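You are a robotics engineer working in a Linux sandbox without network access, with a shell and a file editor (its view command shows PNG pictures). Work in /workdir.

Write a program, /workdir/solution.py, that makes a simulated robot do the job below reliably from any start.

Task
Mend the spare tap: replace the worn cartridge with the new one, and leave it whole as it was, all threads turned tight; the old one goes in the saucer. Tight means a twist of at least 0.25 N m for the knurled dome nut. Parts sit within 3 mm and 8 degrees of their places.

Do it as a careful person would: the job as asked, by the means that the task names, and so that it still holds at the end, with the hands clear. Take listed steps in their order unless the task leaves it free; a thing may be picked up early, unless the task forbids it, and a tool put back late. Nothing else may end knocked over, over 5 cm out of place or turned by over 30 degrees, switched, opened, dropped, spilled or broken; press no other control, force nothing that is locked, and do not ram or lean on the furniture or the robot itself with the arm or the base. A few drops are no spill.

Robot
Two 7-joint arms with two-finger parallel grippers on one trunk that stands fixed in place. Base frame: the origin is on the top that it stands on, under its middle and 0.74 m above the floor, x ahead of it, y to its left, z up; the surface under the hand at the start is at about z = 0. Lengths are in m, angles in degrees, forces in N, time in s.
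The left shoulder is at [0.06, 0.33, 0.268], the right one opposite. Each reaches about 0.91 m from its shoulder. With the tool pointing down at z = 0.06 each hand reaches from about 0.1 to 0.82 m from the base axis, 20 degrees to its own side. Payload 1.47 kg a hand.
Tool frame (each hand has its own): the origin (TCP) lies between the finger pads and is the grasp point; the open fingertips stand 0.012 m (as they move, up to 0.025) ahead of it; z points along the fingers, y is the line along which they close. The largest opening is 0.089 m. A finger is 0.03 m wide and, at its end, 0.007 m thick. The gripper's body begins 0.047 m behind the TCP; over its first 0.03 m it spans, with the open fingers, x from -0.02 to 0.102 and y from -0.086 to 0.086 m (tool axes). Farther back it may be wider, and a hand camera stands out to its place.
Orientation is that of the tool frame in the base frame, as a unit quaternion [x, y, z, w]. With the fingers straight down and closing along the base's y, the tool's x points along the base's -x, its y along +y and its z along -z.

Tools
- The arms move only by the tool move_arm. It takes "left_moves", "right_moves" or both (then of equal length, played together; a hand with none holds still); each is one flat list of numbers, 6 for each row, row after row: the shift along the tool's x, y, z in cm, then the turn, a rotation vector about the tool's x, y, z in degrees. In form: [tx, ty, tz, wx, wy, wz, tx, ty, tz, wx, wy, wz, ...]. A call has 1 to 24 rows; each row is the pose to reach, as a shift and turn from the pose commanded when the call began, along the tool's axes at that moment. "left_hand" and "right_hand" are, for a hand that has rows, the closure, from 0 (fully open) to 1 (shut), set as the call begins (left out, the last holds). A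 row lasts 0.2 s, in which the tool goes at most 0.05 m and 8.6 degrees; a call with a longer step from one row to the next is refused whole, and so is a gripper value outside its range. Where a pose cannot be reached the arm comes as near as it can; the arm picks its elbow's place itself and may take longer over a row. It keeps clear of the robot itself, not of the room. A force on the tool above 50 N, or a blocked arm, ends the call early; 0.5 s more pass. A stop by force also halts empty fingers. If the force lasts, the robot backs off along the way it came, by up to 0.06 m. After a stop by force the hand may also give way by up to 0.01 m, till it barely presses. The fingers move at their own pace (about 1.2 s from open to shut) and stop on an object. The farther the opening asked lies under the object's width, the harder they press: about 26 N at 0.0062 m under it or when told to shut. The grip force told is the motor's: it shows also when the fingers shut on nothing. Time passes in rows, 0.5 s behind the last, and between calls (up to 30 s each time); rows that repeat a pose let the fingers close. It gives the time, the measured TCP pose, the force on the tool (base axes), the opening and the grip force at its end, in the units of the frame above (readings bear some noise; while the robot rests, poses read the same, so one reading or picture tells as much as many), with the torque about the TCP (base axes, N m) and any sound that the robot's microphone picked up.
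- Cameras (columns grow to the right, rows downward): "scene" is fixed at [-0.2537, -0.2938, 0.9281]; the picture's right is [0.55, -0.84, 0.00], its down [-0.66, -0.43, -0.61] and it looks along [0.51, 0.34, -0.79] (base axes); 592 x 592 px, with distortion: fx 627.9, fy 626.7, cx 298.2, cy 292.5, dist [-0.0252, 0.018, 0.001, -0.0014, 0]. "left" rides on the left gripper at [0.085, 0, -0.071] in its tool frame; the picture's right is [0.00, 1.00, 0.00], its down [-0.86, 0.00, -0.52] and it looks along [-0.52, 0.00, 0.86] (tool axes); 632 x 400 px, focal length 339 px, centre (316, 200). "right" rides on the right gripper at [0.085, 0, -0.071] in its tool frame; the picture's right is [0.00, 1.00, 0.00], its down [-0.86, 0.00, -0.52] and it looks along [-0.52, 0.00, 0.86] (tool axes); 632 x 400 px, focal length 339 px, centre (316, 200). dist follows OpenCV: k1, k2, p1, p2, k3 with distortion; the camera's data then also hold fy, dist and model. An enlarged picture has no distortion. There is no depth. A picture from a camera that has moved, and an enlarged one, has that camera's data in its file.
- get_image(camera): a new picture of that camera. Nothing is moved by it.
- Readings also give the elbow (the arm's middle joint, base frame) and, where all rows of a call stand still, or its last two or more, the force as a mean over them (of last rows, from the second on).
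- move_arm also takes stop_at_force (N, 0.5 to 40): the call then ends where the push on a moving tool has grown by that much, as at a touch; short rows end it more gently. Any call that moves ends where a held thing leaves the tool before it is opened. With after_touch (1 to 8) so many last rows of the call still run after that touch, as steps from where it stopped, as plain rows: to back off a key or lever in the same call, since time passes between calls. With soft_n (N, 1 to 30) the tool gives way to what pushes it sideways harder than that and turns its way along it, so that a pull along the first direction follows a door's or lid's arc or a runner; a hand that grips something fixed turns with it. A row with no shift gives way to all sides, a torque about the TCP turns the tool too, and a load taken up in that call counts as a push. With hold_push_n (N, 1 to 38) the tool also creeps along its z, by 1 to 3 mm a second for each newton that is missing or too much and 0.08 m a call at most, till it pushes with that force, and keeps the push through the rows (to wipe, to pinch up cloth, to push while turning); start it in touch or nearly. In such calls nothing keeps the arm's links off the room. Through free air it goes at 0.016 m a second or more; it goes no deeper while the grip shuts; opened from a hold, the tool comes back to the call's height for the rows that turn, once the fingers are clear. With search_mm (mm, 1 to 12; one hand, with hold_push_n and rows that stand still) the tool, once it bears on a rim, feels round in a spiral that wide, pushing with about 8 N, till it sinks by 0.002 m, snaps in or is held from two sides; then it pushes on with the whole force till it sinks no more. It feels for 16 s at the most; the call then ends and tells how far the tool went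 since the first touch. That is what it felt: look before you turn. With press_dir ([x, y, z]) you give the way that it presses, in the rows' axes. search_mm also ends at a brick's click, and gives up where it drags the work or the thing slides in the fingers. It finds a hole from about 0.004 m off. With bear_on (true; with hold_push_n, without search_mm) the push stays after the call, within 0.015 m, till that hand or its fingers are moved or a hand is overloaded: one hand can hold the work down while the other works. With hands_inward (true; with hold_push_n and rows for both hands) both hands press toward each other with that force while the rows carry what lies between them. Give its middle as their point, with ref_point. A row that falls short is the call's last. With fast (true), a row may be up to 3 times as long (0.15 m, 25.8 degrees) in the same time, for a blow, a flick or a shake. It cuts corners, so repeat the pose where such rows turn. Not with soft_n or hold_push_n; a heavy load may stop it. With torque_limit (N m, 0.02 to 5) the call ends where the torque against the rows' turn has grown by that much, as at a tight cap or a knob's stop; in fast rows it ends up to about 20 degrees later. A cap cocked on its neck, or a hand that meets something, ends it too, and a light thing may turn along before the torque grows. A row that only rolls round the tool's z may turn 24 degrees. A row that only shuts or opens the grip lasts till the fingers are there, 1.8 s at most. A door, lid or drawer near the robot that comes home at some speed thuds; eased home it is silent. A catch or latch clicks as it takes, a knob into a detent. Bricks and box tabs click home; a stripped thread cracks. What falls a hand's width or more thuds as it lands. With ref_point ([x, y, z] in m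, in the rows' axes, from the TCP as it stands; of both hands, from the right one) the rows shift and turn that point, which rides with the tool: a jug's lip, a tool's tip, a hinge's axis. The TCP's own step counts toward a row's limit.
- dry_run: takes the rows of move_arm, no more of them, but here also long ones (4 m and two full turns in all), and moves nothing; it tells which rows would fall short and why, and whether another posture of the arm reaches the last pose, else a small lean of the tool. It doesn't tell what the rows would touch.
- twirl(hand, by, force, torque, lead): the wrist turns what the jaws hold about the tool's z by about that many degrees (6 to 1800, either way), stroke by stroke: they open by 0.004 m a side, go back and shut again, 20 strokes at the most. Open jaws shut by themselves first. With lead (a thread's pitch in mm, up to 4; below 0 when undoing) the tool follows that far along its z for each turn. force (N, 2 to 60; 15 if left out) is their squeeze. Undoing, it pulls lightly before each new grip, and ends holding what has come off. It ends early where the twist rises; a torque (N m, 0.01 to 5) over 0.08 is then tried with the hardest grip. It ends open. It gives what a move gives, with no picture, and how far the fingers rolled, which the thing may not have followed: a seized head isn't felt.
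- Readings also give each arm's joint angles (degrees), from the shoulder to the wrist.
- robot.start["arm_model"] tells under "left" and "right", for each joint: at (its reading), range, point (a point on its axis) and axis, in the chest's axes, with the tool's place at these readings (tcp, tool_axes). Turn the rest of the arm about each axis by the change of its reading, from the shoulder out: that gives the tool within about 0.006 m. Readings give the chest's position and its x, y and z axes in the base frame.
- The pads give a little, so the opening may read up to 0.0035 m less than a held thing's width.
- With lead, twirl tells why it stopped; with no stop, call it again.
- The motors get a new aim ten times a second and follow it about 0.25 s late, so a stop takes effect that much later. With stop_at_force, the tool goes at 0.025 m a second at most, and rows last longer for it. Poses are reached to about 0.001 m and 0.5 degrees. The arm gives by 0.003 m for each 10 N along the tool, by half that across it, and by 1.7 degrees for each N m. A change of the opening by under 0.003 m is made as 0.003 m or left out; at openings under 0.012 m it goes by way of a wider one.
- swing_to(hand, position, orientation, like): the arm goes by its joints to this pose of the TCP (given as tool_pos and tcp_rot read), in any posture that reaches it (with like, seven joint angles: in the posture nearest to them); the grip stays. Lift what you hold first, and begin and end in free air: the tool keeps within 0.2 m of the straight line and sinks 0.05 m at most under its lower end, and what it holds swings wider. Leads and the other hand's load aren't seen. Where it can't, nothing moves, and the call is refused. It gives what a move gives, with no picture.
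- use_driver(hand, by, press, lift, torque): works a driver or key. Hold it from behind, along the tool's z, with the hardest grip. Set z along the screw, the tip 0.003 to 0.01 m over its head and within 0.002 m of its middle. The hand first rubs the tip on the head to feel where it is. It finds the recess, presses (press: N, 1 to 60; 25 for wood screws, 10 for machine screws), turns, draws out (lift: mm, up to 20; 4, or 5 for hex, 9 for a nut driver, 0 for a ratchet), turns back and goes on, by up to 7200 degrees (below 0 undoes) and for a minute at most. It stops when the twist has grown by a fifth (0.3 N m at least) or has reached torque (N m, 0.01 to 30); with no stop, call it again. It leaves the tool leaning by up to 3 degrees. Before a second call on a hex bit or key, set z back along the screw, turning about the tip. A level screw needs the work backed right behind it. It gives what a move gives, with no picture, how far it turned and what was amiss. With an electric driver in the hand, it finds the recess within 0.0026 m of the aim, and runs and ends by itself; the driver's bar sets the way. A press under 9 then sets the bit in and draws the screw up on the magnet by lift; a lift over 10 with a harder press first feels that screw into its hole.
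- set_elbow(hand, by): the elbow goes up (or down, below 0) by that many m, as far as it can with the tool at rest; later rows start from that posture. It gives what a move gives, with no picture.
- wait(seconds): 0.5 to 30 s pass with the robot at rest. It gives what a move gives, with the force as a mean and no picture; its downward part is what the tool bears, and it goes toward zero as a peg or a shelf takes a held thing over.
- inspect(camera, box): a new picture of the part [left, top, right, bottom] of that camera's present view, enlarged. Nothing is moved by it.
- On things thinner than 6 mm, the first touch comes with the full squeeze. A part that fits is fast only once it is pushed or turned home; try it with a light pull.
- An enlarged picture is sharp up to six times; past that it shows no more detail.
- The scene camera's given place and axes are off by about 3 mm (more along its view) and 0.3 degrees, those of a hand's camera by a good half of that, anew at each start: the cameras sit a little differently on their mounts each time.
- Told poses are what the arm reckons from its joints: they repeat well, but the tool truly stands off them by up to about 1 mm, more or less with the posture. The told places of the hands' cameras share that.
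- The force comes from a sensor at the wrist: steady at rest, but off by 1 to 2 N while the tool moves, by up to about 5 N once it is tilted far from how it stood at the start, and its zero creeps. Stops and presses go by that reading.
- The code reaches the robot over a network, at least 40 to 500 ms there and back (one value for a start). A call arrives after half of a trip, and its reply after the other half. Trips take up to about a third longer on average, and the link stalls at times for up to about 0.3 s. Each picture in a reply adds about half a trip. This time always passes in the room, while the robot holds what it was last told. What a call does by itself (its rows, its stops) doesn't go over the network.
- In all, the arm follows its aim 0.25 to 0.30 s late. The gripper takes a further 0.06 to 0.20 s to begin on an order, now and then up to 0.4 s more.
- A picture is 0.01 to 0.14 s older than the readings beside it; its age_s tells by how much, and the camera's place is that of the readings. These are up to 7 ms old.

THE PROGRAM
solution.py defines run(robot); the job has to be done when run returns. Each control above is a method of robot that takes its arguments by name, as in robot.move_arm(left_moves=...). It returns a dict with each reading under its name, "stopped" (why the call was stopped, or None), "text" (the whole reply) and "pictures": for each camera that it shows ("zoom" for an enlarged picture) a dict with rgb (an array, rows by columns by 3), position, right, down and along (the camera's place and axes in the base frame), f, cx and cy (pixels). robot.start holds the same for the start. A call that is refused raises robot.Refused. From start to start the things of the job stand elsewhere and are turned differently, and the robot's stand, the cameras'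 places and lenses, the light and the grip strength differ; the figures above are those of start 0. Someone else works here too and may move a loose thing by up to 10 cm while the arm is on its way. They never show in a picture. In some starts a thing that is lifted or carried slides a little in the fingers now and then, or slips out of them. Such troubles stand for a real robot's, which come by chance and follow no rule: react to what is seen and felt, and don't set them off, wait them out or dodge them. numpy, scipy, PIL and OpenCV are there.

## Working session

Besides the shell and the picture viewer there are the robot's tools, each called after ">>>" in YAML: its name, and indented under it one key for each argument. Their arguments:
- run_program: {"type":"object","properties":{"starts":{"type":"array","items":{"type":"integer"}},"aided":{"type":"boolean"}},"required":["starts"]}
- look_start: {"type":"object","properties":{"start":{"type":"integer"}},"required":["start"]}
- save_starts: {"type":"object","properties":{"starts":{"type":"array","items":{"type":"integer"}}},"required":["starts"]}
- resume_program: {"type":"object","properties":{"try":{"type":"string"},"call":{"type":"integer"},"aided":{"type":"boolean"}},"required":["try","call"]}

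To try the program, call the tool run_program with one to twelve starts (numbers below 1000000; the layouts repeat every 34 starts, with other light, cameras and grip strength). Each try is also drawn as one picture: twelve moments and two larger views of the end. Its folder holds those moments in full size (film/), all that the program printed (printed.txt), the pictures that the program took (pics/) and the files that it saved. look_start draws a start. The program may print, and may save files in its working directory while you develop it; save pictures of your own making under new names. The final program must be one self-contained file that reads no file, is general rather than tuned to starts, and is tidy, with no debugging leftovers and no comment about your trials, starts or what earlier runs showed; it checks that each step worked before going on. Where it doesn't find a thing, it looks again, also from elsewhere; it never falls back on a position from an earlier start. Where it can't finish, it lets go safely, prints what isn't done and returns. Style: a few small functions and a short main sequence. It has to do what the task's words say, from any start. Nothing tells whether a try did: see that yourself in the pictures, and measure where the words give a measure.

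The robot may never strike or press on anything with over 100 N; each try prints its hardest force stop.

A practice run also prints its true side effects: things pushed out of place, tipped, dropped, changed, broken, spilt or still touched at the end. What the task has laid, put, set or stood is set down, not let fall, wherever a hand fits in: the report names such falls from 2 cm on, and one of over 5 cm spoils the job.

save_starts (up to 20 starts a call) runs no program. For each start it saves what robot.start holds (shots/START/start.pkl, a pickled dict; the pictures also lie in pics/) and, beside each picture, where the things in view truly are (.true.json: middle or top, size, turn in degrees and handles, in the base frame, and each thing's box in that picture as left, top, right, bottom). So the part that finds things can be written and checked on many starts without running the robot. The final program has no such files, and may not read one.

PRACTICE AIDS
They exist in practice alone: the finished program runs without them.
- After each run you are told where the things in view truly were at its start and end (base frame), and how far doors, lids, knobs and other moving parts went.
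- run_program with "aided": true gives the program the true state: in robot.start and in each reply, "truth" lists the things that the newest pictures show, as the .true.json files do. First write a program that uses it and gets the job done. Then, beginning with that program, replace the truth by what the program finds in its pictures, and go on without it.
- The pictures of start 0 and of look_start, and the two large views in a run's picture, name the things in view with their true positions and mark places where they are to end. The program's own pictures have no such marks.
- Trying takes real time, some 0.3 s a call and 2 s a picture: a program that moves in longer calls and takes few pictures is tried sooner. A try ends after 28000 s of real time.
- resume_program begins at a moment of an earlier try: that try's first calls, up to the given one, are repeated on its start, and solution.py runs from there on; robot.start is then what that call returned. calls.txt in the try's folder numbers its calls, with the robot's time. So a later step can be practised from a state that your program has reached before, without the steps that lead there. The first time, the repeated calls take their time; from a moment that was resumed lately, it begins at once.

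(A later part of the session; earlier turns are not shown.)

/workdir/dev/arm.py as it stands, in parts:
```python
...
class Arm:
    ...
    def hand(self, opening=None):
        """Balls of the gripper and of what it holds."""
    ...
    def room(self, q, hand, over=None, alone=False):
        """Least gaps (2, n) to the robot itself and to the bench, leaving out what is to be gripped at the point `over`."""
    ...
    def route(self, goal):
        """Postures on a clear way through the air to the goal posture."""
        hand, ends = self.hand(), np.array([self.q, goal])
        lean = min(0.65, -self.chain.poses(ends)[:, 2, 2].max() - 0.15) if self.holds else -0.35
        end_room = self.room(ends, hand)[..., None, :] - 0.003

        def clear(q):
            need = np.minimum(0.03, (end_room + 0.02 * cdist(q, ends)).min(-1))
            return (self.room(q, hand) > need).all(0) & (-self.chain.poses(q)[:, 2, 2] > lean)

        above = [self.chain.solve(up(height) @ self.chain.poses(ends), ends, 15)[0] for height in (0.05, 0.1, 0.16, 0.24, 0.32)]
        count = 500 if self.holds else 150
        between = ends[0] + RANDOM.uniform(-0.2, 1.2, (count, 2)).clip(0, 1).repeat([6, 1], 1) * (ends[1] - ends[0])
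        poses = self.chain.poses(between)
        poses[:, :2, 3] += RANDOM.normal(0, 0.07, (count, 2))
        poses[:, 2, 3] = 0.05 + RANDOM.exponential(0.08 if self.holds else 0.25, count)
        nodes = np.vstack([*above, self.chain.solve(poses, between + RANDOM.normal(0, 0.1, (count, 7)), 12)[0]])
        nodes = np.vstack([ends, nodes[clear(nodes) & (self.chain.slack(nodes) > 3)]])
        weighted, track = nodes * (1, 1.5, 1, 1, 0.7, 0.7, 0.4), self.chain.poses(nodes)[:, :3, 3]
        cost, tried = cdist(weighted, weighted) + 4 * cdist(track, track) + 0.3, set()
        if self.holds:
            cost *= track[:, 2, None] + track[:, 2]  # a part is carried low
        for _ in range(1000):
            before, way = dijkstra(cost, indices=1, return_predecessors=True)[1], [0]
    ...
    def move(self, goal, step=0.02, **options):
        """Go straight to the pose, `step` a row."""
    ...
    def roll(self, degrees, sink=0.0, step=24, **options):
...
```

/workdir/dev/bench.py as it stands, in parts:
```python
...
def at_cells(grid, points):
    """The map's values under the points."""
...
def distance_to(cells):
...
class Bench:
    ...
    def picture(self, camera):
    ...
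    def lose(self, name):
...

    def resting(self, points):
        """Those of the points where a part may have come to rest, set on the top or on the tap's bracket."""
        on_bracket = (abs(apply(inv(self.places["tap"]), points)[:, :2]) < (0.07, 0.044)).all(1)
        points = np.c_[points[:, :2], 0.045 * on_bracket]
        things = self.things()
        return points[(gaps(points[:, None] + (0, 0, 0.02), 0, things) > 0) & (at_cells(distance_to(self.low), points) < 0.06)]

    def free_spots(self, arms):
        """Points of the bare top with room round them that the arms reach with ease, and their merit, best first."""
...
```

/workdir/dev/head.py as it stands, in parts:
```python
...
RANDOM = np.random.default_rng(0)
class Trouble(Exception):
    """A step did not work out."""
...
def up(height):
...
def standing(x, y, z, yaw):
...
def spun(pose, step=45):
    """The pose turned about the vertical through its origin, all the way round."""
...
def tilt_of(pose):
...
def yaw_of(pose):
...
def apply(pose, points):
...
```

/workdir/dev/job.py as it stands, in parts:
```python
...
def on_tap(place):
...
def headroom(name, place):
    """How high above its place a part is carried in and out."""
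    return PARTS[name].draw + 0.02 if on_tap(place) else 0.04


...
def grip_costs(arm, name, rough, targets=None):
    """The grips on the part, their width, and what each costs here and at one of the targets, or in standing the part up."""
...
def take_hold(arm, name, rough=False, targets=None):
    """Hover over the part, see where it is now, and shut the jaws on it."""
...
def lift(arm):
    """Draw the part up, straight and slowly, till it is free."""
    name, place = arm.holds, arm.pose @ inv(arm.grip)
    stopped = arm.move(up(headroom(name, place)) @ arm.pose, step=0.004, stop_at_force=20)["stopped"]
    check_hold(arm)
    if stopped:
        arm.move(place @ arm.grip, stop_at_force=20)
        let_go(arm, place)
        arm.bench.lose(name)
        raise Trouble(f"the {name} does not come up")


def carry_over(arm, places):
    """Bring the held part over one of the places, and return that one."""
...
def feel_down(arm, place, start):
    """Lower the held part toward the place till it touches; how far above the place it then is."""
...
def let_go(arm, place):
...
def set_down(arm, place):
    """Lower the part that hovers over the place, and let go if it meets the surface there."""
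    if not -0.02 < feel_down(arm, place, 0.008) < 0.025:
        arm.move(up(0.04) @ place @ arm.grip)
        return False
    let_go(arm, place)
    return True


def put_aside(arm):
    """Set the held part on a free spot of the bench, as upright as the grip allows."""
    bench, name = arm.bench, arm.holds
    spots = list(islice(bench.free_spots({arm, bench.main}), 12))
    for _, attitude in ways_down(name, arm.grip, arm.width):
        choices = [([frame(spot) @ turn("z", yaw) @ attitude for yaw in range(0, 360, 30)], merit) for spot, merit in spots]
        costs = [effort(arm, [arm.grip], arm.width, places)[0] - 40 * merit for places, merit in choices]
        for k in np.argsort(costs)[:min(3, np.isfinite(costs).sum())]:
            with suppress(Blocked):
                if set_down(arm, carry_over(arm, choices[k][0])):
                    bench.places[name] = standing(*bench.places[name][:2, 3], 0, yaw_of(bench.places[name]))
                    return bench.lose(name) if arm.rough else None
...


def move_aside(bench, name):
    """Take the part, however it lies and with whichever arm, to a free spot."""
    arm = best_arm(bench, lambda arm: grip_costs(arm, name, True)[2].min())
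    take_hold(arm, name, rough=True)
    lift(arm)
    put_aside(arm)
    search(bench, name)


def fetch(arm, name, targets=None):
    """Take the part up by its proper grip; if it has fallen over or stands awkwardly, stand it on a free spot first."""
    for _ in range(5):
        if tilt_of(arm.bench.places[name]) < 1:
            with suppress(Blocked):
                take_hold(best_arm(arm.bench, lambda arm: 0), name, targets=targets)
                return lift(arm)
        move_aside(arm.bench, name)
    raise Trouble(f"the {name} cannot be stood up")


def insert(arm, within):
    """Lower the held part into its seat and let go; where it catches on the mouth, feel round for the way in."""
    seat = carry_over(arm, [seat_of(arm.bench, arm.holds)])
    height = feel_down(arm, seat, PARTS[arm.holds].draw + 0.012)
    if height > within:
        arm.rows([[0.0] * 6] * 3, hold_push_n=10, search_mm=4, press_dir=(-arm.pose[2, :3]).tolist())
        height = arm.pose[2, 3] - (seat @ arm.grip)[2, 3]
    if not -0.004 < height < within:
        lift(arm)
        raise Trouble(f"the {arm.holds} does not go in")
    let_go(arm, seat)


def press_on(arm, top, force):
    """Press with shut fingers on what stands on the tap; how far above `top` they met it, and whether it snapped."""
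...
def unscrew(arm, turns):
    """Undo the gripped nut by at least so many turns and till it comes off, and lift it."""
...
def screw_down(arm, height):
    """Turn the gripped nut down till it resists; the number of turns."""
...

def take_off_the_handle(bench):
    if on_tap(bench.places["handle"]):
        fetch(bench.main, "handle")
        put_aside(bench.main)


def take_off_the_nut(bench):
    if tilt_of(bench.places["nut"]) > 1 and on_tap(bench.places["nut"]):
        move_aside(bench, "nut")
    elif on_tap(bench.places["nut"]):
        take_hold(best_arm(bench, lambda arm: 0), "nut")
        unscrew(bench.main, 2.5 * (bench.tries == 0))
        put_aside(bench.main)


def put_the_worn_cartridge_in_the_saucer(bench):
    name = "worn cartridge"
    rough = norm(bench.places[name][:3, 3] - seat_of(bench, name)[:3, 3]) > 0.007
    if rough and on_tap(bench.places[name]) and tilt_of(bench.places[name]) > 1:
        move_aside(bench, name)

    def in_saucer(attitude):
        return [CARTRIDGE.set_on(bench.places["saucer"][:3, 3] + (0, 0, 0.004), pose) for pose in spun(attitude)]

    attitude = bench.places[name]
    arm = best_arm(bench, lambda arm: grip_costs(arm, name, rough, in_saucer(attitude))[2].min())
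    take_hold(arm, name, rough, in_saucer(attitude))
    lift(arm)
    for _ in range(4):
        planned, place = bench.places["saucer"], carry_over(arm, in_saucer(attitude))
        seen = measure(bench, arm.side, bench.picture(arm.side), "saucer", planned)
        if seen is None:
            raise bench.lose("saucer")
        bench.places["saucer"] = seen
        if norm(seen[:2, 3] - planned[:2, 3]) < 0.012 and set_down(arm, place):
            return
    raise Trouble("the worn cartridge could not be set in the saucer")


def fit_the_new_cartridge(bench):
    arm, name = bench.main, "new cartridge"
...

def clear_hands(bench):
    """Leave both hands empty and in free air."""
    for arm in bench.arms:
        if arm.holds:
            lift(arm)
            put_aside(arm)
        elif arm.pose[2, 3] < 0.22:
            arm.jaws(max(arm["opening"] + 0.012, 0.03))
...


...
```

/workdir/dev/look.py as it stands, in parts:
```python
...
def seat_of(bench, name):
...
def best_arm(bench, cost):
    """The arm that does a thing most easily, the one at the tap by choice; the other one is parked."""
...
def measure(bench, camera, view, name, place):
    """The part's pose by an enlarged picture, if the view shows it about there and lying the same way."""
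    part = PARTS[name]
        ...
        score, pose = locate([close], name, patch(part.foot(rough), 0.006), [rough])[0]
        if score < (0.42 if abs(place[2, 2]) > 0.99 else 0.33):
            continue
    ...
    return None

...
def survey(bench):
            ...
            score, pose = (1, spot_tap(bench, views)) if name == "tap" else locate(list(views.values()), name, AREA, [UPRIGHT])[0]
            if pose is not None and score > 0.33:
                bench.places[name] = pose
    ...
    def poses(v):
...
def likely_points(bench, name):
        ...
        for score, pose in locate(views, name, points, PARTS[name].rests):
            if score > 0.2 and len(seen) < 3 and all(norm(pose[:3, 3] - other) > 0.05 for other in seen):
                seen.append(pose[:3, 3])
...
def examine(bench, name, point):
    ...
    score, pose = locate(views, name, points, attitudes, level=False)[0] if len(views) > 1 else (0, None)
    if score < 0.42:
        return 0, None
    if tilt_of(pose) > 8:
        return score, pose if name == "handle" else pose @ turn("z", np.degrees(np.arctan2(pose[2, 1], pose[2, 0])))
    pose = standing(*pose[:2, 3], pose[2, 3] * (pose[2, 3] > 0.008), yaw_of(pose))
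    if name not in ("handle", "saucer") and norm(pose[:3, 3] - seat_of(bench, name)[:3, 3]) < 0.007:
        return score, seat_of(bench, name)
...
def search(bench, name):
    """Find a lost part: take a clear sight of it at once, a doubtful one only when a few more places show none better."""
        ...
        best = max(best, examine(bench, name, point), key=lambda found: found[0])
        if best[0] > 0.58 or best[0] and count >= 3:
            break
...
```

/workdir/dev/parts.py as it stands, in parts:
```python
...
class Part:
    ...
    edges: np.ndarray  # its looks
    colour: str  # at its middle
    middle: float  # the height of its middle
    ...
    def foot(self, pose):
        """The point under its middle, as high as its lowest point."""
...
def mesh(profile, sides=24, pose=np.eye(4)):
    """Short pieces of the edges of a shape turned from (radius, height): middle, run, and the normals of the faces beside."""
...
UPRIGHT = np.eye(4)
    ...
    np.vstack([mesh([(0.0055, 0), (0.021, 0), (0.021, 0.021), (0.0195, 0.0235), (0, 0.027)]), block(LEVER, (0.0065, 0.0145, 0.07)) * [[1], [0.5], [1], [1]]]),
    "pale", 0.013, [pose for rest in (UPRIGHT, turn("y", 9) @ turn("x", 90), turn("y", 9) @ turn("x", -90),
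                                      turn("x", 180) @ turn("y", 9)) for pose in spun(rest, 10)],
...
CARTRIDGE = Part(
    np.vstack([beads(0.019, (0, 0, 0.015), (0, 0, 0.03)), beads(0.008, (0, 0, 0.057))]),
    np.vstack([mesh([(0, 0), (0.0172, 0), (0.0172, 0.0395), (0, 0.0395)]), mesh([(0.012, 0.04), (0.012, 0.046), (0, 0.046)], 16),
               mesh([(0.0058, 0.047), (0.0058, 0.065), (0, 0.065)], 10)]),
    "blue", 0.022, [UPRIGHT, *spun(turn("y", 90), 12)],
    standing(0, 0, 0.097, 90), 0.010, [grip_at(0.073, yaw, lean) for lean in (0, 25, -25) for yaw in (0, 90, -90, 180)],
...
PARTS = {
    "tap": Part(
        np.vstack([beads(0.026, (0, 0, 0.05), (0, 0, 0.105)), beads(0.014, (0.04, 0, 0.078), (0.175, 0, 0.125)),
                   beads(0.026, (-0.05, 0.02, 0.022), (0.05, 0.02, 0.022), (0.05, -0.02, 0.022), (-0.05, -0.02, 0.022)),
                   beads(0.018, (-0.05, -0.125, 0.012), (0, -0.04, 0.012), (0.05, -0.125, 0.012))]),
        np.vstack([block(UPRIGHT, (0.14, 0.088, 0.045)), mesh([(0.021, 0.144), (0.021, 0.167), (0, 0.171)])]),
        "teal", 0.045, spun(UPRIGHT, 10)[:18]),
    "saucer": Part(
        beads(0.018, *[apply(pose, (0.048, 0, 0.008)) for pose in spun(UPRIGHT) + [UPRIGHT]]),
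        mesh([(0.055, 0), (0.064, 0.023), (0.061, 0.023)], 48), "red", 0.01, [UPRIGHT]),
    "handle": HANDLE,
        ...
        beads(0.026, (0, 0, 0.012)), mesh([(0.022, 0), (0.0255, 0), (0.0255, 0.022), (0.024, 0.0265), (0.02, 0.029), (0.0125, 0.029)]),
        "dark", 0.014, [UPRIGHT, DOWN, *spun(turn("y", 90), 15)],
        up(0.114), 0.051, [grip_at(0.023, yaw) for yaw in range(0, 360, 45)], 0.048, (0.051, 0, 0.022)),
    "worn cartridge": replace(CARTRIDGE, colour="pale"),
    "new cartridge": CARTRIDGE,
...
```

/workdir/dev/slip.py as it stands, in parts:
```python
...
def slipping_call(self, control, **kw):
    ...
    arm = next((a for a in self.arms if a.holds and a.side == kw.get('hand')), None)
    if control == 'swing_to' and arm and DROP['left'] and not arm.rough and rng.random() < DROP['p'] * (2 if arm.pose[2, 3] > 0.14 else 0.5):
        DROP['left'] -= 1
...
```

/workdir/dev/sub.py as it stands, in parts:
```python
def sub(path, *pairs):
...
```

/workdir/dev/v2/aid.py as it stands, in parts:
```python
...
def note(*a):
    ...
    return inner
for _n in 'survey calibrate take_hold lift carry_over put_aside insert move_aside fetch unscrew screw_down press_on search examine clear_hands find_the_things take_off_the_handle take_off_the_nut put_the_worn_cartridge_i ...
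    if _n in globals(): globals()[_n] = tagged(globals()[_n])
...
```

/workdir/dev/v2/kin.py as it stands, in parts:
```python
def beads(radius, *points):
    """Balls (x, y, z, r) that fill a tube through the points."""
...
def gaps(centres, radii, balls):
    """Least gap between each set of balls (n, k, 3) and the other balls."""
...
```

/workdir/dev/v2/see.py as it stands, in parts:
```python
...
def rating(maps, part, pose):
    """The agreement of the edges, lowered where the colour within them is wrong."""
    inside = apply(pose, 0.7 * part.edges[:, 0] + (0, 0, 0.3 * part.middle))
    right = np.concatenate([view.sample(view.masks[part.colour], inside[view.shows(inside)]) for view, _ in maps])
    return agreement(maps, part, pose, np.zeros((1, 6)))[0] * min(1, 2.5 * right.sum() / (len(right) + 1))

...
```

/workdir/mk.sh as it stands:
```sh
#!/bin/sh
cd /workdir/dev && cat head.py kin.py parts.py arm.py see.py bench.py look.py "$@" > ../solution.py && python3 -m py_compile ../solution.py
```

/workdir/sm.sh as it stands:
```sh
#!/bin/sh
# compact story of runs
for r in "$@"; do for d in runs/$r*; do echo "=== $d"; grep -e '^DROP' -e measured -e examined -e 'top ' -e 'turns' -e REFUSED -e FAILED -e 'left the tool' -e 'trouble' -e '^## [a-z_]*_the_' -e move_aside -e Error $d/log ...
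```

```bash
cd /workdir/dev && python3 - <<'E'
from sub import sub
sub('parts.py',
('''        beads(0.018, *[apply(pose, (0.048, 0, 0.008)) for pose in spun(UPRIGHT) + [UPRIGHT]]),
        mesh([(0.055, 0), (0.064, 0.023), (0.061, 0.023)], 48), "red", 0.01, [UPRIGHT]),''',
'''        np.array([(*apply(pose, (0.061, 0, 0.017)), 0.006) for pose in spun(UPRIGHT, 9)]),
        mesh([(0.055, 0), (0.064, 0.023), (0.061, 0.023)], 48), 0.75, "red", 0.01, [UPRIGHT]),'''),
('''    colour: str  # at its middle''','''    clarity: float  # how well its edges agree with a good picture of it
    colour: str  # at its middle'''),
('''    "pale", 0.013,''','''    0.68, "pale", 0.013,'''),
('''    "blue", 0.022,''','''    0.68, "blue", 0.022,'''),
('''        "teal", 0.045,''','''        0.6, "teal", 0.045,'''),
('''        "dark", 0.014,''','''        0.82, "dark", 0.014,'''),
('''replace(CARTRIDGE, colour="pale")''','''replace(CARTRIDGE, clarity=0.57, colour="pale")'''),
)
sub('see.py',
('''    """The agreement of the edges, lowered where the colour within them is wrong."""''','''    """About 1 for a good match: the agreement of the edges, lowered where the colour within them is wrong."""'''),
('''np.zeros((1, 6)))[0] * min(1,''','''np.zeros((1, 6)))[0] / part.clarity * min(1,'''))
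sub('look.py',
("score < (0.42 if abs(place[2, 2]) > 0.99 else 0.33)","score < (0.62 if abs(place[2, 2]) > 0.99 else 0.48)"),
("score > 0.33:","score > 0.45:"),
("if score > 0.2 and","if score > 0.3 and"),
("    if score < 0.42:\n        return 0, None","    if score < 0.65:\n        return 0, None"),
("best[0] > 0.58 or","best[0] > 0.83 or"),
('''    pose = standing(*pose[:2, 3], pose[2, 3] * (pose[2, 3] > 0.008), yaw_of(pose))
''','''    floor = bench.floor(pose[:3, 3])
    pose = standing(*pose[:2, 3], floor if pose[2, 3] < floor + 0.008 else pose[2, 3], yaw_of(pose))
'''))
sub('bench.py',
('''    def resting(self, points):
        """Those of the points where a part may have come to rest, set on the top or on the tap's bracket."""
        on_bracket = (abs(apply(inv(self.places["tap"]), points)[:, :2]) < (0.07, 0.044)).all(1)
        points = np.c_[points[:, :2], 0.045 * on_bracket]
        things = self.things()
        return points[(gaps(points[:, None] + (0, 0, 0.02), 0, things) > 0) & (at_cells(distance_to(self.low), points) < 0.06)]
''','''    def in_saucer(self, points, margin=0.0):
        return "saucer" in self.places and norm((points - self.places["saucer"][:3, 3])[..., :2], axis=-1) < 0.06 + margin

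    def floor(self, points):
        """The height of the bench top, the tap's bracket or the saucer under the points."""
        on_bracket = (abs(apply(inv(self.places["tap"]), points)[..., :2]) < (0.07, 0.044)).all(-1)
        return 0.045 * on_bracket + 0.004 * self.in_saucer(points)

    def resting(self, points):
        """Those of the points, set on the floor, where a part may have come to rest."""
        points = np.c_[points[:, :2], self.floor(points)]
        free = gaps(points[:, None] + (0, 0, 0.02), 0, self.things()) > 0
        return points[free & (at_cells(distance_to(self.low), points) < 0.06)]
'''))
sub('head.py',('''PLAY = ''','''CARRY = 0.075  # the height at which a part passes over any other that stands on the bench
PLAY = '''))
sub('arm.py',
('''        end_room = self.room(ends, hand)[..., None, :] - 0.003

        def clear(q):
            need = np.minimum(0.03, (end_room + 0.02 * cdist(q, ends)).min(-1))
            return (self.room(q, hand) > need).all(0) & (-self.chain.poses(q)[:, 2, 2] > lean)
''','''
        def margins(q):
            """The gaps to the robot, to the bench, and to the height below which something may have been put."""
            rows = self.chain.poses(q)[:, 2]
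            return np.vstack([self.room(q, hand), (rows[:, :3] @ hand[:, :3].T + rows[:, 3:] - hand[:, 3]).min(1) + 0.035 - CARRY])

        def clear(q):
            need = np.minimum(0.03, (at_ends + 0.02 * cdist(q, ends)).min(-1))
            return (margins(q) > need).all(0) & (-self.chain.poses(q)[:, 2, 2] > lean)

        at_ends = margins(ends)[:, None] - 0.003'''),
("0.05 + RANDOM.exponential(0.08 if","0.09 + RANDOM.exponential(0.07 if"),
)
s=open('job.py').read()
def between(a,b,new):
    global s
    i=s.index(a); j=s.index(b,i); s=s[:i]+new+s[j:]
between('def move_aside','def insert','''def move_aside(bench, name):
    """Take the part, however it lies and with whichever arm, to a free spot."""
    arm = best_arm(bench, lambda arm: grip_costs(arm, name, True)[2].min())
    take_hold(arm, name, rough=True)
    lift(arm)
    put_aside(arm)
    search(bench, name)


def stand_up(bench, name):
    """Stand a part that has fallen over, or into the saucer, on a free spot."""
    for _ in range(5):
        place = bench.places[name]
        if tilt_of(place) < 1 and not bench.in_saucer(PARTS[name].foot(place), 0.02):
            return
        move_aside(bench, name)
    raise Trouble(f"the {name} cannot be stood up")


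def fetch(bench, name, targets=None):
    """Take the part up by its proper grip, first moving it if it stands awkwardly; the arm that holds it."""
    for _ in range(3):
        stand_up(bench, name)
        with suppress(Blocked):
            arm = best_arm(bench, lambda arm: grip_costs(arm, name, False, targets)[2].min() * (name != "nut"))
            take_hold(arm, name, targets=targets)
            lift(arm)
            return arm
        move_aside(bench, name)
    raise Trouble(f"the {name} cannot be taken")


''')
between('def take_off_the_handle','def clear_hands','''def take_off_the_handle(bench):
    stand_up(bench, "handle")
    if on_tap(bench.places["handle"]):
        put_aside(fetch(bench, "handle"))


def take_off_the_nut(bench):
    stand_up(bench, "nut")
    if on_tap(bench.places["nut"]):
        arm = best_arm(bench, lambda arm: 0)
        take_hold(arm, "nut")
        unscrew(arm, 2.5 * (bench.tries == 0))
        put_aside(arm)


def put_the_worn_cartridge_in_the_saucer(bench):
    name = "worn cartridge"
    if bench.tries > 3 and bench.in_saucer(CARTRIDGE.foot(bench.places[name]), -0.01):
        return
    arm = fetch(bench, name, spun(bench.places["saucer"]))
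    for _ in range(4):
        planned = bench.places["saucer"]
        place = carry_over(arm, spun(up(0.004) @ planned))
        seen = measure(bench, arm.side, bench.picture(arm.side), "saucer", planned)
        if seen is None:
            raise bench.lose("saucer")
        bench.places["saucer"] = seen
        if norm(seen[:2, 3] - planned[:2, 3]) < 0.012 and set_down(arm, place):
            return
    raise Trouble("the worn cartridge could not be set in the saucer")


def fit_the_new_cartridge(bench):
    name = "new cartridge"
    if not bench.tries:
        bench.lose(name)
        search(bench, name)
    arm = fetch(bench, name, [seat_of(bench, name)])
    insert(arm, 0.009)
    met = press_on(arm, 0.162, 8)[0]
    note('   top', met)
    if not -0.0035 < met < 0.002:
        raise bench.lose(name)


def screw_the_nut_on_tight(bench):
    seat = seat_of(bench, "nut")
    if norm(bench.places["nut"][:3, 3] - seat[:3, 3]) < 0.007:
        arm = best_arm(bench, lambda arm: 0)
        take_hold(arm, "nut")
        unscrew(arm, 0)
    else:
        arm = fetch(bench, "nut")
    seat = carry_over(arm, spun(seat))
    if not 0 < feel_down(arm, seat, 0.035) < 0.016:
        raise Trouble("the nut does not sit on the thread")
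    turns = screw_down(arm, (seat @ arm.grip)[2, 3])
    note('   turns', turns)
    if turns < 2.2:
        unscrew(arm, turns)
        raise Trouble("the nut stuck early")
    for _ in range(10):
        if arm["torque"][2] > 0.36:
            return let_go(arm, seat)
        arm.roll(2.5, step=1)
    raise Trouble("the nut does not come tight")


def press_the_handle_on(bench):
    arm = fetch(bench, "handle", [seat_of(bench, "handle")])
    insert(arm, 0.011)
    top = press_on(arm, 0.171, 26)
    note('   top', top)
    if not top[1] and not press_on(arm, 0.171, 34)[1]:
        raise bench.lose("handle")


''')
open('job.py','w').write(s)
sub('job.py',
("if on_tap(place) else 0.04","if on_tap(place) else CARRY"),
("arm.move(up(0.04) @ place","arm.move(up(CARRY) @ place"),
("bench.free_spots({arm, bench.main})","bench.free_spots(bench.arms if bench.tries else [arm])"),
('''    stopped = arm.move(up(headroom(name, place)) @ arm.pose, step=0.004, stop_at_force=20)["stopped"]
''','''    stopped = arm.move(up(headroom(name, place)) @ arm.pose, step=0.005, stop_at_force=20)["stopped"]
'''),
('''        if arm.holds:
            lift(arm)
''','''        if arm.holds:
            if arm.pose[2, 3] < 0.17:
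                lift(arm)
'''),
)
sub('aid.py',("move_aside fetch","move_aside stand_up fetch"))
sub('slip.py',("(2 if arm.pose[2, 3] > 0.14 else 0.5)","(1.3 if arm.pose[2, 3] > 0.17 else 0.7)"))
E
cd .. && ./mk.sh job.py aid.py slip.py; ./sm.sh 021_start243 | tail -12; ./lg.sh 021_start243 | grep -n -A22 '## take_off_the_handle' | head -30 | cut -c1-150
```

```text
 measured handle [0.352 0.37 0.027] tilt 172 yaw 166 err [ 0.6 1. -1.3] true tilt 171 yaw 167
 examined handle [0.31 0.28 0. ] 0.63 [0.31 0.284 0.023] tilt 101 yaw 148 err [ 1.4 1.1 -0.9] true tilt 100 yaw 150 3 s
## move_aside:handle
 measured handle [0.31 0.287 0.023] tilt 101 yaw 152 err [ 2.1 2.2 -0.9] true tilt 100 yaw 150
## trouble the handle lost
 examined handle [ 0.3 0.27 -0. ] 0.63 [0.309 0.284 0.023] tilt 100 yaw 149 err [ 1.3 0.8 -1.1] true tilt 100 yaw 150 3 s
## press_the_handle_on:
## move_aside:handle
 measured handle [0.31 0.286 0.023] tilt 100 yaw 151 err [ 2. 1.3 -1.1] true tilt 100 yaw 150
 examined handle [0.3 0.27 0. ] 0.72 [0.301 0.281 0. ] tilt 0 yaw 120 err [0.8 1.2 0. ] true tilt 0 yaw 119 3 s
 measured handle [0.302 0.279 0. ] tilt 0 yaw 120 err [ 1.6 -0.4 -0. ] true tilt 0 yaw 119
 top ((0.0010999999999999899), True)
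27:## take_off_the_handle:
28-## fetch:handle
29-## take_hold:handle
30-30 41.9 l {'h 0.32} p [0.1704 0.0778 0.253 ] yaw -90.0 F [-0.2 -0.1 -0.2] Tz -0.01 o 0.06 g 0.1 q [ 64 -41 2 147 1 73 -25] 
31- route left 1 legs; room [[0.053, 0.053], [0.061, 0.062]] 0.0 s
32-31 42.9 swing_to l p [0.1713 0.0797 0.2538] yaw -90.0 F [-0.2 0.1 -0.1] Tz -0.01 o 0.06 g 0.0 q [ 68 -41 -2 147 -1 74 -23] 
33-33 44.0 l {'saf': None} p [0.1707 0.08 0.218 ] yaw -90.0 F [ 0. 0. -0.2] Tz 0.0 o 0.06 g 0.0 q [ 68 -40 -1 153 -1 67 -23] 
34-34 46.7 l {'saf': 8} p [0.1711 0.0796 0.1687] yaw -90.0 F [-0.1 0. 0. ] Tz 0.0 o 0.06 g 0.0 q [ 67 -36 -1 159 -1 58 -23] 
35-35 48.7 l {'h 1.0} p [0.1702 0.0798 0.1688] yaw -90.0 F [-3.6 -1.8 -0.2] Tz 0.0 o 0.0424 g 27.5 q [ 67 -37 -1 159 -1 58 -23] 
36-## lift:
37-36 51.3 l {'saf': 20} p [0.1706 0.0801 0.2068] yaw -90.0 F [-0.2 0.1 -1.4] Tz -0.01 o 0.0424 g 27.5 q [ 67 -40 -1 154 0 65 -24] heard: pop
38-## put_aside:
39- spots [([0.33, 0.31], 0.189), ([0.3, 0.27], 0.184), ([0.33, 0.35], 0.182), ([0.37, 0.34], 0.179), ([0.26, -0.07], 0.177), ([0.33, 0.39], 0.175), (
40-## carry_over:
41- route left 3 legs; room [[0.054, 0.061], [0.011, 0.03]] 0.6 s
42-37 54.4 swing_to l p [0.2292 0.1052 0.1864] yaw -66.9 F [-0.3 -0.1 -1.2] Tz 0.0 o 0.0424 g 27.3 q [ 52 -36 0 156 0 61 -14] 
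43-DROP handle [0.2292 0.1052 0.1864]
44-38 55.6 l {'h 0.30} p [0.2734 0.1411 0.169 ] yaw -66.9 F [-0.2 0.1 -0.4] Tz -0.01 o 0.0621 g 0.1 q [ 48 -34 -6 157 -4 57 -22] 
45-## trouble the handle is not where it should be
46-## trouble the handle is not where it should be
47-## trouble the handle is not where it should be
48-## clear_hands:
49-39 56.8 l {'h 0.16} p [0.2733 0.1408 0.1688] yaw -67.0 F [-0.1 0.3 0. ] Tz 0.0 o 0.0739 g 0.0 q [ 48 -34 -6 157 -4 57 -22] 
--
81:## take_off_the_handle:
82-## take_off_the_nut:
83-## take_hold:nut
84-79 111.7 l {'h 0.22} p [0.4191 0.345 0.2143] yaw -59.9 F [-0.1 0.4 -0.1] Tz 0.0 o 0.0688 g 0.1 q [ -2 -20 -1 140 0 61 -62] 
85- route left 1 legs; room [[0.06, 0.054], [0.056, 0.054]] 0.1 s
86-80 114.1 swing_to l p [0.1705 0.0795 0.2225] yaw -90.2 F [-0.2 0.1 0. ] Tz -0.01 o 0.0688 g 0.1 q [ 66 -40 0 152 0 68 -24] 
```

>>> run_program:
  starts: [172,238,239,241,242,244,245,246]
  aided: true

```text
start 172: the program ran to its end; ended at 144 s after 88 calls; force stops 0; side effects: none; picture: runs/022_start172/film.png
truly, at the start (base frame, m): new cartridge middle [0.075, -0.079, 0.033], turned 18.0 degrees; knurled dome nut middle [0.17, 0.18, 0.128], turned -90.0 degrees; tap handle middle [0.17, 0.215, 0.165], turned -90.0 degrees; scrap tray top [0.19, -0.11, 0.004], turned -90.0 degrees; leaflet middle [0.421, 0.204, 0.133], turned -85.0 degrees
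truly, at the end (base frame, m): new cartridge middle [0.075, -0.079, 0.033], turned 18.0 degrees; knurled dome nut middle [0.17, 0.18, 0.128], turned -90.0 degrees; tap handle middle [0.327, 0.049, 0.017], turned -81.0 degrees; worn cartridge middle [0.169, 0.18, 0.129], turned -90.0 degrees; scrap tray top [0.19, -0.11, 0.004], turned -90.0 degrees; tape measure middle [0.52, -0.29, 0.033], turned -70.0 degrees; saucer middle [0.19, -0.11, 0.012], turned -90.0 degrees; leaflet middle [0.426, 0.205, 0.133], turned -84.0 degrees
take_off_the_handle: the handle is not where it should be
take_off_the_handle: the right arm cannot get there
take_off_the_handle: the right arm cannot get there
take_off_the_handle: the right arm cannot get there
take_off_the_handle: the right arm cannot get there
take_off_the_handle: the right arm cannot get there
take_off_the_handle: the right arm cannot get there
take_off_the_handle: the right arm cannot get there
take_off_the_handle: the right arm cannot get there
take_off_the_handle: the right arm cannot get there
take_off_the_handle: the right arm cannot get there
take_off_the_handle: the right arm cannot get there
Not done: take off the handle, take off the nut, put the worn cartridge in the saucer, fit the new cartridge, screw the nut on tight, press the handle on
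calls 88 sim 143.6 cpu 45

start 238: the program ran to its end; ended at 960 s after 589 calls; force stops 0; side effects: none; picture: runs/022_start238/film.png
truly, at the start (base frame, m): new cartridge middle [0.238, -0.064, 0.033], turned 96.0 degrees; knurled dome nut middle [0.17, 0.08, 0.128], turned -90.0 degrees; tap handle middle [0.17, 0.115, 0.165], turned -90.0 degrees; leaflet middle [0.439, 0.171, 0.133], turned -95.0 degrees
truly, at the end (base frame, m): knurled dome nut middle [0.17, 0.08, 0.128], turned 12.0 degrees; tap handle middle [0.17, 0.115, 0.165], turned -90.0 degrees; worn cartridge middle [0.19, -0.211, 0.037], turned 140.0 degrees; scrap tray top [0.19, -0.212, 0.004], turned -89.0 degrees; leaflet middle [0.445, 0.173, 0.133], turned -95.0 degrees; saucer middle [0.19, -0.212, 0.012], turned -89.0 degrees
take_off_the_handle: the handle is not where it should be
take_off_the_handle: the handle is not where it should be
take_off_the_handle: the handle is not where it should be
take_off_the_handle: the handle is not where it should be
take_off_the_handle: the handle is not where it should be
take_off_the_nut: the nut is not where it should be
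The tap is mended.
calls 589 sim 959.5 cpu 98

start 239: the program ran to its end; ended at 1868 s after 1200 calls; force stops 0; side effects: none; picture: runs/022_start239/film.png
truly, at the start (base frame, m): new cartridge middle [0.048, 0.129, 0.033], turned 2.0 degrees; knurled dome nut middle [0.17, 0.08, 0.128], turned -90.0 degrees; tap handle middle [0.17, 0.115, 0.165], turned -90.0 degrees; leaflet middle [0.437, 0.176, 0.133], turned -81.0 degrees
truly, at the end (base frame, m): new cartridge middle [0.169, 0.08, 0.129], turned -90.0 degrees; knurled dome nut middle [0.17, 0.08, 0.128], turned -8.0 degrees; tap handle middle [0.337, -0.063, 0.017], turned -148.0 degrees; worn cartridge middle [0.164, -0.138, 0.037], turned -126.0 degrees; scrap tray top [0.166, -0.138, 0.004], turned 97.0 degrees; saucer middle [0.166, -0.138, 0.012], turned 97.0 degrees; leaflet middle [0.437, 0.176, 0.133], turned -81.0 degrees; tape measure middle [0.52, -0.39, 0.033], turned -70.0 degrees
take_off_the_nut: the nut is not where it should be
fit_the_new_cartridge: the new cartridge is not where it should be
press_the_handle_on: the handle is not where it should be
press_the_handle_on: the handle is not where it should be
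press_the_handle_on: the handle is not where it should be
press_the_handle_on: the handle is not where it should be
press_the_handle_on: the handle is not where it should be
press_the_handle_on: the handle is not where it should be
press_the_handle_on: the handle is not where it should be
press_the_handle_on: the handle is not where it should be
press_the_handle_on: the handle is not where it should be
press_the_handle_on: the handle is not where it should be
press_the_handle_on: the handle is not where it should be
press_the_handle_on: the handle is not where it should be
Not done: press the handle on
calls 1200 sim 1867.7 cpu 285

start 241: the program ran to its end; ended at 446 s after 288 calls; force stops 0; side effects: none; picture: runs/022_start241/film.png
truly, at the start (base frame, m): new cartridge middle [0.036, -0.101, 0.033], turned -124.0 degrees; knurled dome nut middle [0.17, 0.13, 0.128], turned -90.0 degrees; tap handle middle [0.17, 0.165, 0.165], turned -90.0 degrees; scrap tray top [0.19, -0.021, 0.004], turned -46.0 degrees; leaflet middle [0.455, 0.174, 0.133], turned -90.0 degrees
truly, at the end (base frame, m): new cartridge middle [0.168, 0.13, 0.129], turned -89.0 degrees; knurled dome nut middle [0.17, 0.13, 0.128], turned 154.0 degrees; tap handle middle [0.241, 0.094, 0.018], turned 78.0 degrees; worn cartridge middle [0.211, -0.05, 0.02], turned -50.0 degrees; scrap tray top [0.19, -0.021, 0.004], turned -46.0 degrees; saucer middle [0.19, -0.021, 0.012], turned -46.0 degrees; leaflet middle [0.455, 0.174, 0.133], turned -90.0 degrees
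take_off_the_handle: the handle is not where it should be
take_off_the_nut: the nut is not where it should be
put_the_worn_cartridge_in_the_saucer: the worn cartridge is not where it should be
put_the_worn_cartridge_in_the_saucer: the left arm cannot get there
put_the_worn_cartridge_in_the_saucer: the left arm cannot get there
put_the_worn_cartridge_in_the_saucer: the left arm cannot get there
press_the_handle_on: the handle is not where it should be
press_the_handle_on: the left arm cannot get there
press_the_handle_on: the left arm cannot get there
press_the_handle_on: the left arm cannot get there
press_the_handle_on: the left arm cannot get there
press_the_handle_on: the left arm cannot get there
press_the_handle_on: the left arm cannot get there
press_the_handle_on: the left arm cannot get there
press_the_handle_on: the left arm cannot get there
press_the_handle_on: the left arm cannot get there
press_the_handle_on: the left arm cannot get there
press_the_handle_on: the left arm cannot get there
Not done: press the handle on
calls 288 sim 445.8 cpu 78

start 242: the program ran to its end; ended at 398 s after 314 calls; force stops 0; side effects: tap cartridge worn was dropped, not set down; picture: runs/022_start242/film.png
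truly, at the start (base frame, m): new cartridge middle [0.091, -0.04, 0.033], turned 103.0 degrees; knurled dome nut middle [0.17, 0.08, 0.128], turned -90.0 degrees; tap handle middle [0.17, 0.115, 0.165], turned -90.0 degrees; leaflet middle [0.466, 0.194, 0.133], turned -90.0 degrees
truly, at the end (base frame, m): new cartridge middle [0.091, -0.04, 0.033], turned 103.0 degrees; knurled dome nut middle [0.18, -0.069, 0.015], turned 47.0 degrees; tap handle middle [0.28, -0.045, 0.021], turned -90.0 degrees; worn cartridge middle [0.139, -0.089, 0.018], turned 30.0 degrees; scrap tray top [0.19, -0.21, 0.004], turned -90.0 degrees; saucer middle [0.19, -0.21, 0.012], turned -90.0 degrees
take_off_the_nut: the nut is not where it should be
take_off_the_nut: the nut is not where it should be
put_the_worn_cartridge_in_the_saucer: the worn cartridge is not where it should be
put_the_worn_cartridge_in_the_saucer: the left arm cannot get there
put_the_worn_cartridge_in_the_saucer: the left arm cannot get there
put_the_worn_cartridge_in_the_saucer: the left arm cannot get there
put_the_worn_cartridge_in_the_saucer: the left arm cannot get there
put_the_worn_cartridge_in_the_saucer: the left arm cannot get there
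put_the_worn_cartridge_in_the_saucer: the left arm cannot get there
put_the_worn_cartridge_in_the_saucer: the left arm cannot get there
put_the_worn_cartridge_in_the_saucer: the left arm cannot get there
put_the_worn_cartridge_in_the_saucer: the left arm cannot get there
put_the_worn_cartridge_in_the_saucer: the left arm cannot get there
put_the_worn_cartridge_in_the_saucer: the left arm cannot get there
Not done: put the worn cartridge in the saucer, fit the new cartridge, screw the nut on tight, press the handle on
calls 314 sim 397.6 cpu 55

start 244: the program ran to its end; ended at 202 s after 119 calls; force stops 0; side effects: tap handle is still touched; picture: runs/022_start244/film.png
truly, at the start (base frame, m): new cartridge middle [0.127, -0.074, 0.033], turned 130.0 degrees; knurled dome nut middle [0.17, 0.08, 0.128], turned -90.0 degrees; tap handle middle [0.17, 0.115, 0.165], turned -90.0 degrees; scrap tray top [0.19, -0.21, 0.004], turned -90.0 degrees; leaflet middle [0.428, 0.035, 0.133], turned -85.0 degrees
truly, at the end (base frame, m): new cartridge middle [0.125, -0.075, 0.033], turned 131.0 degrees; knurled dome nut middle [0.17, 0.08, 0.128], turned -90.0 degrees; tap handle middle [0.051, -0.036, 0.017], turned 41.0 degrees; worn cartridge middle [0.169, 0.08, 0.129], turned -90.0 degrees; scrap tray top [0.19, -0.21, 0.004], turned -90.0 degrees; leaflet middle [0.428, 0.035, 0.133], turned -85.0 degrees; saucer middle [0.19, -0.21, 0.012], turned -90.0 degrees; tape measure middle [0.52, -0.39, 0.033], turned -70.0 degrees
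take_off_the_handle: the handle is not where it should be
take_off_the_handle: the left arm cannot get there
take_off_the_handle: the left arm cannot get there
take_off_the_handle: the left arm cannot get there
take_off_the_handle: the left arm cannot get there
take_off_the_handle: the left arm cannot get there
take_off_the_handle: the left arm cannot get there
take_off_the_handle: the left arm cannot get there
take_off_the_handle: the left arm cannot get there
take_off_the_handle: the left arm cannot get there
take_off_the_handle: the left arm cannot get there
take_off_the_handle: the left arm cannot get there
Not done: take off the handle, take off the nut, put the worn cartridge in the saucer, fit the new cartridge, screw the nut on tight, press the handle on
calls 119 sim 202.2 cpu 49

start 245: the program ran to its end; ended at 536 s after 352 calls; force stops 0; side effects: none; picture: runs/022_start245/film.png
truly, at the start (base frame, m): new cartridge middle [0.111, -0.04, 0.033], turned 46.0 degrees; knurled dome nut middle [0.17, 0.08, 0.128], turned -90.0 degrees; tap handle middle [0.17, 0.115, 0.165], turned -90.0 degrees; leaflet middle [0.481, 0.131, 0.133], turned -96.0 degrees
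truly, at the end (base frame, m): knurled dome nut middle [0.17, 0.08, 0.128], turned 13.0 degrees; tap handle middle [0.17, 0.115, 0.165], turned -90.0 degrees; worn cartridge middle [0.187, -0.21, 0.037], turned -173.0 degrees; scrap tray top [0.19, -0.21, 0.004], turned -90.0 degrees; leaflet middle [0.482, 0.131, 0.133], turned -96.0 degrees; saucer middle [0.19, -0.21, 0.012], turned -90.0 degrees
take_off_the_nut: the nut is not where it should be
put_the_worn_cartridge_in_the_saucer: the worn cartridge is not where it should be
put_the_worn_cartridge_in_the_saucer: the worn cartridge is not where it should be
put_the_worn_cartridge_in_the_saucer: the worn cartridge is not where it should be
The tap is mended.
calls 352 sim 535.6 cpu 35

start 246: the program ran to its end; ended at 427 s after 238 calls; force stops 0; side effects: none; picture: runs/022_start246/film.png
truly, at the start (base frame, m): new cartridge middle [0.039, 0.094, 0.033], turned -101.0 degrees; knurled dome nut middle [0.17, 0.13, 0.128], turned -90.0 degrees; tap handle middle [0.17, 0.165, 0.165], turned -90.0 degrees; leaflet middle [0.429, 0.096, 0.133], turned -100.0 degrees
truly, at the end (base frame, m): new cartridge middle [0.039, 0.094, 0.033], turned -101.0 degrees; knurled dome nut middle [0.17, 0.13, 0.128], turned -90.0 degrees; tap handle middle [0.358, 0.159, 0.048], turned -139.0 degrees; worn cartridge middle [0.169, 0.13, 0.129], turned -90.0 degrees; scrap tray top [0.19, -0.16, 0.004], turned -90.0 degrees; saucer middle [0.19, -0.16, 0.012], turned -90.0 degrees; leaflet middle [0.434, 0.095, 0.133], turned -101.0 degrees; tape measure middle [0.52, -0.34, 0.033], turned -70.0 degrees
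take_off_the_handle: the handle is not where it should be
take_off_the_handle: the left arm cannot get there
take_off_the_handle: the left arm cannot get there
take_off_the_handle: the left arm cannot get there
take_off_the_handle: the left arm cannot get there
take_off_the_handle: the left arm cannot get there
take_off_the_handle: the left arm cannot get there
take_off_the_handle: the left arm cannot get there
take_off_the_handle: the left arm cannot get there
take_off_the_handle: the left arm cannot get there
take_off_the_handle: the left arm cannot get there
take_off_the_handle: the left arm cannot get there
Not done: take off the handle, take off the nut, put the worn cartridge in the saucer, fit the new cartridge, screw the nut on tight, press the handle on
calls 238 sim 426.3 cpu 94
```

```bash
cd /workdir && cat dev/show.py; cat dev/data.py | head -30; for s in 172 239 241 242 244 246; do ./sm.sh 022_start$s | grep -v -e '^## [ptsf]' | uniq | head -${N:-16}; done
```

```text
import sys; sys.path.insert(0,'/workdir/dev')
from data import *
cols=int(sys.argv[1]); sc=float(sys.argv[2]); ims=[]
for a in sys.argv[3:]:
    run,tag,idx=a.split(',',2)
    es=[e for r,e in shots(run,tag)]
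    for k in eval('['+idx+']'):
        im=data(es[k])['rgb'][:,:,::-1]
        if im.shape[:2]!=(400,632): im=cv2.copyMakeBorder(cv2.resize(im,(400,400)),0,0,0,232,0)
        ims.append(cv2.resize(np.clip(255*(im/255.)**.75,0,255).astype(np.uint8),None,fx=sc,fy=sc,interpolation=cv2.INTER_AREA))
while len(ims)%cols: ims.append(ims[0]*0)
cv2.imwrite('/workdir/pics/m.png',np.vstack([np.hstack(ims[i:i+cols]) for i in range(0,len(ims),cols)]))
import sys, pickle, glob, os, json, numpy as np, cv2
sys.path.insert(0,'/workdir')
import solution as S
np.set_printoptions(precision=3, suppress=True, linewidth=200)
def entries(run):
    """log entries with pictures attached"""
    L=pickle.load(open(run+'/log.pkl','rb')); files=sorted(f for f in glob.glob(run+'/pics/*.png') if not os.path.basename(f).startswith('000'))
    k=0
    for e in L['log']:
        for c,p in e.get('pics',{}).items():
            if k<len(files): p['file']=files[k]
            k+=1
    return L['log']
def data(e):
    c,p=next(iter(e['pics'].items())); return dict(p,rgb=cv2.imread(p['file'])[:,:,::-1])
def shots(pattern,tag=None):
    for run in sorted(glob.glob('/workdir/runs/'+pattern)):
        if os.path.exists(run+'/log.pkl'):
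            for e in entries(run):
                if e.get('pics') and (tag is None or e['tag']==tag): yield os.path.basename(run),e
=== runs/022_start172
37 55.6 swing_to r p [0.2254 0.1256 0.1831] yaw 97.5 SLIP 
 examined handle [0.22 0.13 0.16] 0.00 None true ([0.327, 0.049, 0.017], 50) 2 s
 examined handle [ 0.34 0.01 -0. ] 0.88 [0.347 0.013 0.013] tilt 48 yaw 101 err [-1. -0.7 -3.2] true tilt 50 yaw 99 3 s
## move_aside:handle
=== runs/022_start239
DROP nut [0.2745 0.1801 0.1922]
 examined nut [0.29 0.22 0.16] 0.99 [0.266 0.189 0. ] tilt 0 yaw -3 err [-0.7 -0.9 -0.5] true tilt 0 yaw 47 1 s
 measured saucer [ 0.165 -0.14 0. ] tilt 0 yaw 8 err [-0.8 -2.3 8. ] true tilt None yaw 0
 examined new c. [0.05 0.13 0. ] 0.89 [0.048 0.13 0. ] tilt 0 yaw -86 err [-0.3 -0.4 -0.5] true tilt 0 yaw -88 1 s
 measured new c. [0.048 0.13 0. ] tilt 0 yaw -82 err [-0.1 -0.7 -0.5] true tilt 0 yaw -88
 examined new c. [0.05 0.13 0. ] 0.83 [0.091 0.068 0. ] tilt 0 yaw -79 err [-0.3 -0.2 -0.5] true tilt 0 yaw -82 1 s
 examined new c. [0.09 0.07 0. ] 0.79 [0.092 0.068 0. ] tilt 0 yaw -14 err [ 1.2 0.2 -0.5] true tilt 0 yaw -82 1 s
 examined new c. [0.17 0.08 0.2 ] 0.00 None true ([0.092, 0.067, 0.033], 0) 2 s
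 examined new c. [0.09 0.07 0. ] 0.78 [0.092 0.067 0. ] tilt 0 yaw -79 err [-0.1 -1. -0.5] true tilt 0 yaw -82 1 s
 measured new c. [0.092 0.068 0. ] tilt 0 yaw -81 err [ 0.6 -0.9 -0.5] true tilt 0 yaw -82
 top -0.0007000000000000062
 measured nut [ 0.267 0.189 -0. ] tilt 0 yaw -3 err [ 0. -1.4 -0.5] true tilt 0 yaw 47
 turns 2.698055555555556
 measured handle [ 0.3 -0.072 0. ] tilt 0 yaw 90 err [ 0.5 -2.3 -0. ] true tilt 0 yaw 90
DROP handle [ 0.3005 -0.0726 0.0997]
=== runs/022_start241
41 57.0 swing_to l p [0.3131 0.3689 0.1173] yaw -63.4 SLIP 
 examined handle [0.31 0.37 0.09] 1.01 [0.311 0.364 0. ] tilt 0 yaw 116 err [-2.5 0.4 0. ] true tilt 0 yaw 116 3 s
DROP nut [0.2214 0.1718 0.1981]
 examined nut [0.25 0.22 0.15] 1.06 [0.272 0.256 0. ] tilt 0 yaw 3 err [-0.3 0.7 -0.5] true tilt 0 yaw -145 1 s
DROP worn c. [0.1856 0.0557 0.1995]
 examined worn c. [0.19 0.01 0.09] 1.06 [ 0.233 -0.029 0.019] tilt 91 yaw -140 err [-3.4 0.5 -1.6] true tilt 90 yaw -140 1 s
## move_aside:worn c.
 examined new c. [ 0.04 -0.1 0. ] 0.98 [ 0.036 -0.102 0. ] tilt 0 yaw 147 err [-1.5 -0. -0.5] true tilt 0 yaw 146 1 s
 measured new c. [ 0.036 -0.102 0. ] tilt 0 yaw 147 err [-1.1 -0. -0.5] true tilt 0 yaw 146
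 top -0.0007999999999999952
 measured nut [0.272 0.255 0. ] tilt 0 yaw 3 err [-0. 0.4 -0.5] true tilt 0 yaw -145
 turns 2.579166666666667
 measured handle [0.312 0.363 0. ] tilt 0 yaw 116 err [-1. -0.8 -0. ] true tilt 0 yaw 116
DROP handle [0.2842 0.2218 0.1548]
 examined handle [0.25 0.18 0.15] 0.80 [0.251 0.129 0.03 ] tilt 169 yaw -101 err [-0.5 -0.7 -4.1] true tilt 166 yaw -102 2 s
=== runs/022_start242
DROP nut [0.1704 0.0803 0.214 ]
 examined nut [0.22 0.1 0.18] 0.00 None true ([0.17, 0.08, 0.133], 0) 1 s
 examined nut [ 0.1 -0.04 0. ] 0.00 None true ([0.17, 0.08, 0.133], 0) 1 s
 examined nut [0.41 0.01 0. ] 0.71 [0.371 0.04 0.023] tilt 95 yaw -1 err [ 215.5 -39.9 -111. ] true tilt 0 yaw 16 1 s
 examined nut [0.23 0.13 0. ] 0.00 None true ([0.17, 0.08, 0.133], 0) 1 s
## move_aside:nut
 measured nut None true ([0.17, 0.08, 0.133], 0)
 examined nut [ 0.38 0.04 -0. ] 0.00 None true ([0.17, 0.08, 0.133], 0) 1 s
 examined nut [ 0.1 -0.04 0. ] 0.00 None true ([0.17, 0.08, 0.133], 0) 1 s
 examined nut [0.41 0.19 0. ] 0.00 None true ([0.17, 0.08, 0.133], 0) 1 s
 examined nut [0.41 0.02 0. ] 0.00 None true ([0.17, 0.08, 0.133], 0) 1 s
 examined nut [0.17 0.08 0.2 ] 0.99 [0.17 0.08 0.114] tilt 0 yaw 90 err [ 0.1 0.1 -4.2] true tilt 0 yaw 16 2 s
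DROP worn c. [ 0.1938 -0.1408 0.1982]
 examined worn c. [ 0.19 -0.19 0.09] 0.00 None true ([0.139, -0.089, 0.018], 90) 1 s
 examined worn c. [ 0.15 -0.1 0. ] 0.95 [ 0.157 -0.116 0.018] tilt 92 yaw 120 err [ 1.6 0.8 -1.7] true tilt 90 yaw -60 1 s
=== runs/022_start244
DROP handle [0.1892 0.039 0.1951]
 examined handle [ 0.21 -0. 0.15] 0.00 None true ([0.051, -0.036, 0.017], 105) 3 s
 examined handle [ 0.08 -0.01 0. ] 0.75 [0.062 0.001 0.023] tilt 103 yaw -138 err [-0.8 -1. -1.9] true tilt 105 yaw -139 3 s
 examined handle [ 0.36 -0.06 0. ] 0.69 [ 0.365 -0.064 0.03 ] tilt 91 yaw 93 err [292.1 -4.1 -11.4] true tilt 105 yaw -139 2 s
 examined handle [ 0.35 -0.11 0. ] 0.73 [ 0.369 -0.108 0.028] tilt 94 yaw 91 err [296.2 -42.6 -7.5] true tilt 104 yaw -139 2 s
## move_aside:handle
=== runs/022_start246
DROP handle [0.226 0.174 0.1844]
 examined handle [0.26 0.22 0.14] 0.00 None true ([0.358, 0.159, 0.048], 115) 2 s
 examined handle [0.38 0.24 0. ] 0.00 None true ([0.358, 0.159, 0.048], 115) 2 s
 examined handle [0.34 0.02 0. ] 0.00 None true ([0.358, 0.159, 0.048], 115) 2 s
 examined handle [0.38 0.29 0. ] 0.00 None true ([0.358, 0.159, 0.048], 115) 2 s
 examined handle [0.17 0.13 0.2 ] 0.00 None true ([0.358, 0.159, 0.048], 115) 4 s
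 examined handle [0.39 0.3 0. ] 0.00 None true ([0.358, 0.159, 0.048], 115) 2 s
 examined handle [0.37 0.23 0. ] 0.00 None true ([0.358, 0.159, 0.048], 115) 2 s
 examined handle [0.16 0.38 0. ] 0.00 None true ([0.358, 0.159, 0.048], 115) 2 s
 examined handle [0.17 0.13 0.2 ] 0.00 None true ([0.358, 0.159, 0.048], 115) 4 s
 examined handle [0.34 0.02 0. ] 0.00 None true ([0.358, 0.159, 0.048], 115) 2 s
 examined handle [ 0.31 -0.07 0. ] 0.68 [0.342 0.002 0.015] tilt 102 yaw -91 err [ -37.6 -188.1 -48. ] true tilt 115 yaw 41 2 s
## move_aside:handle
```

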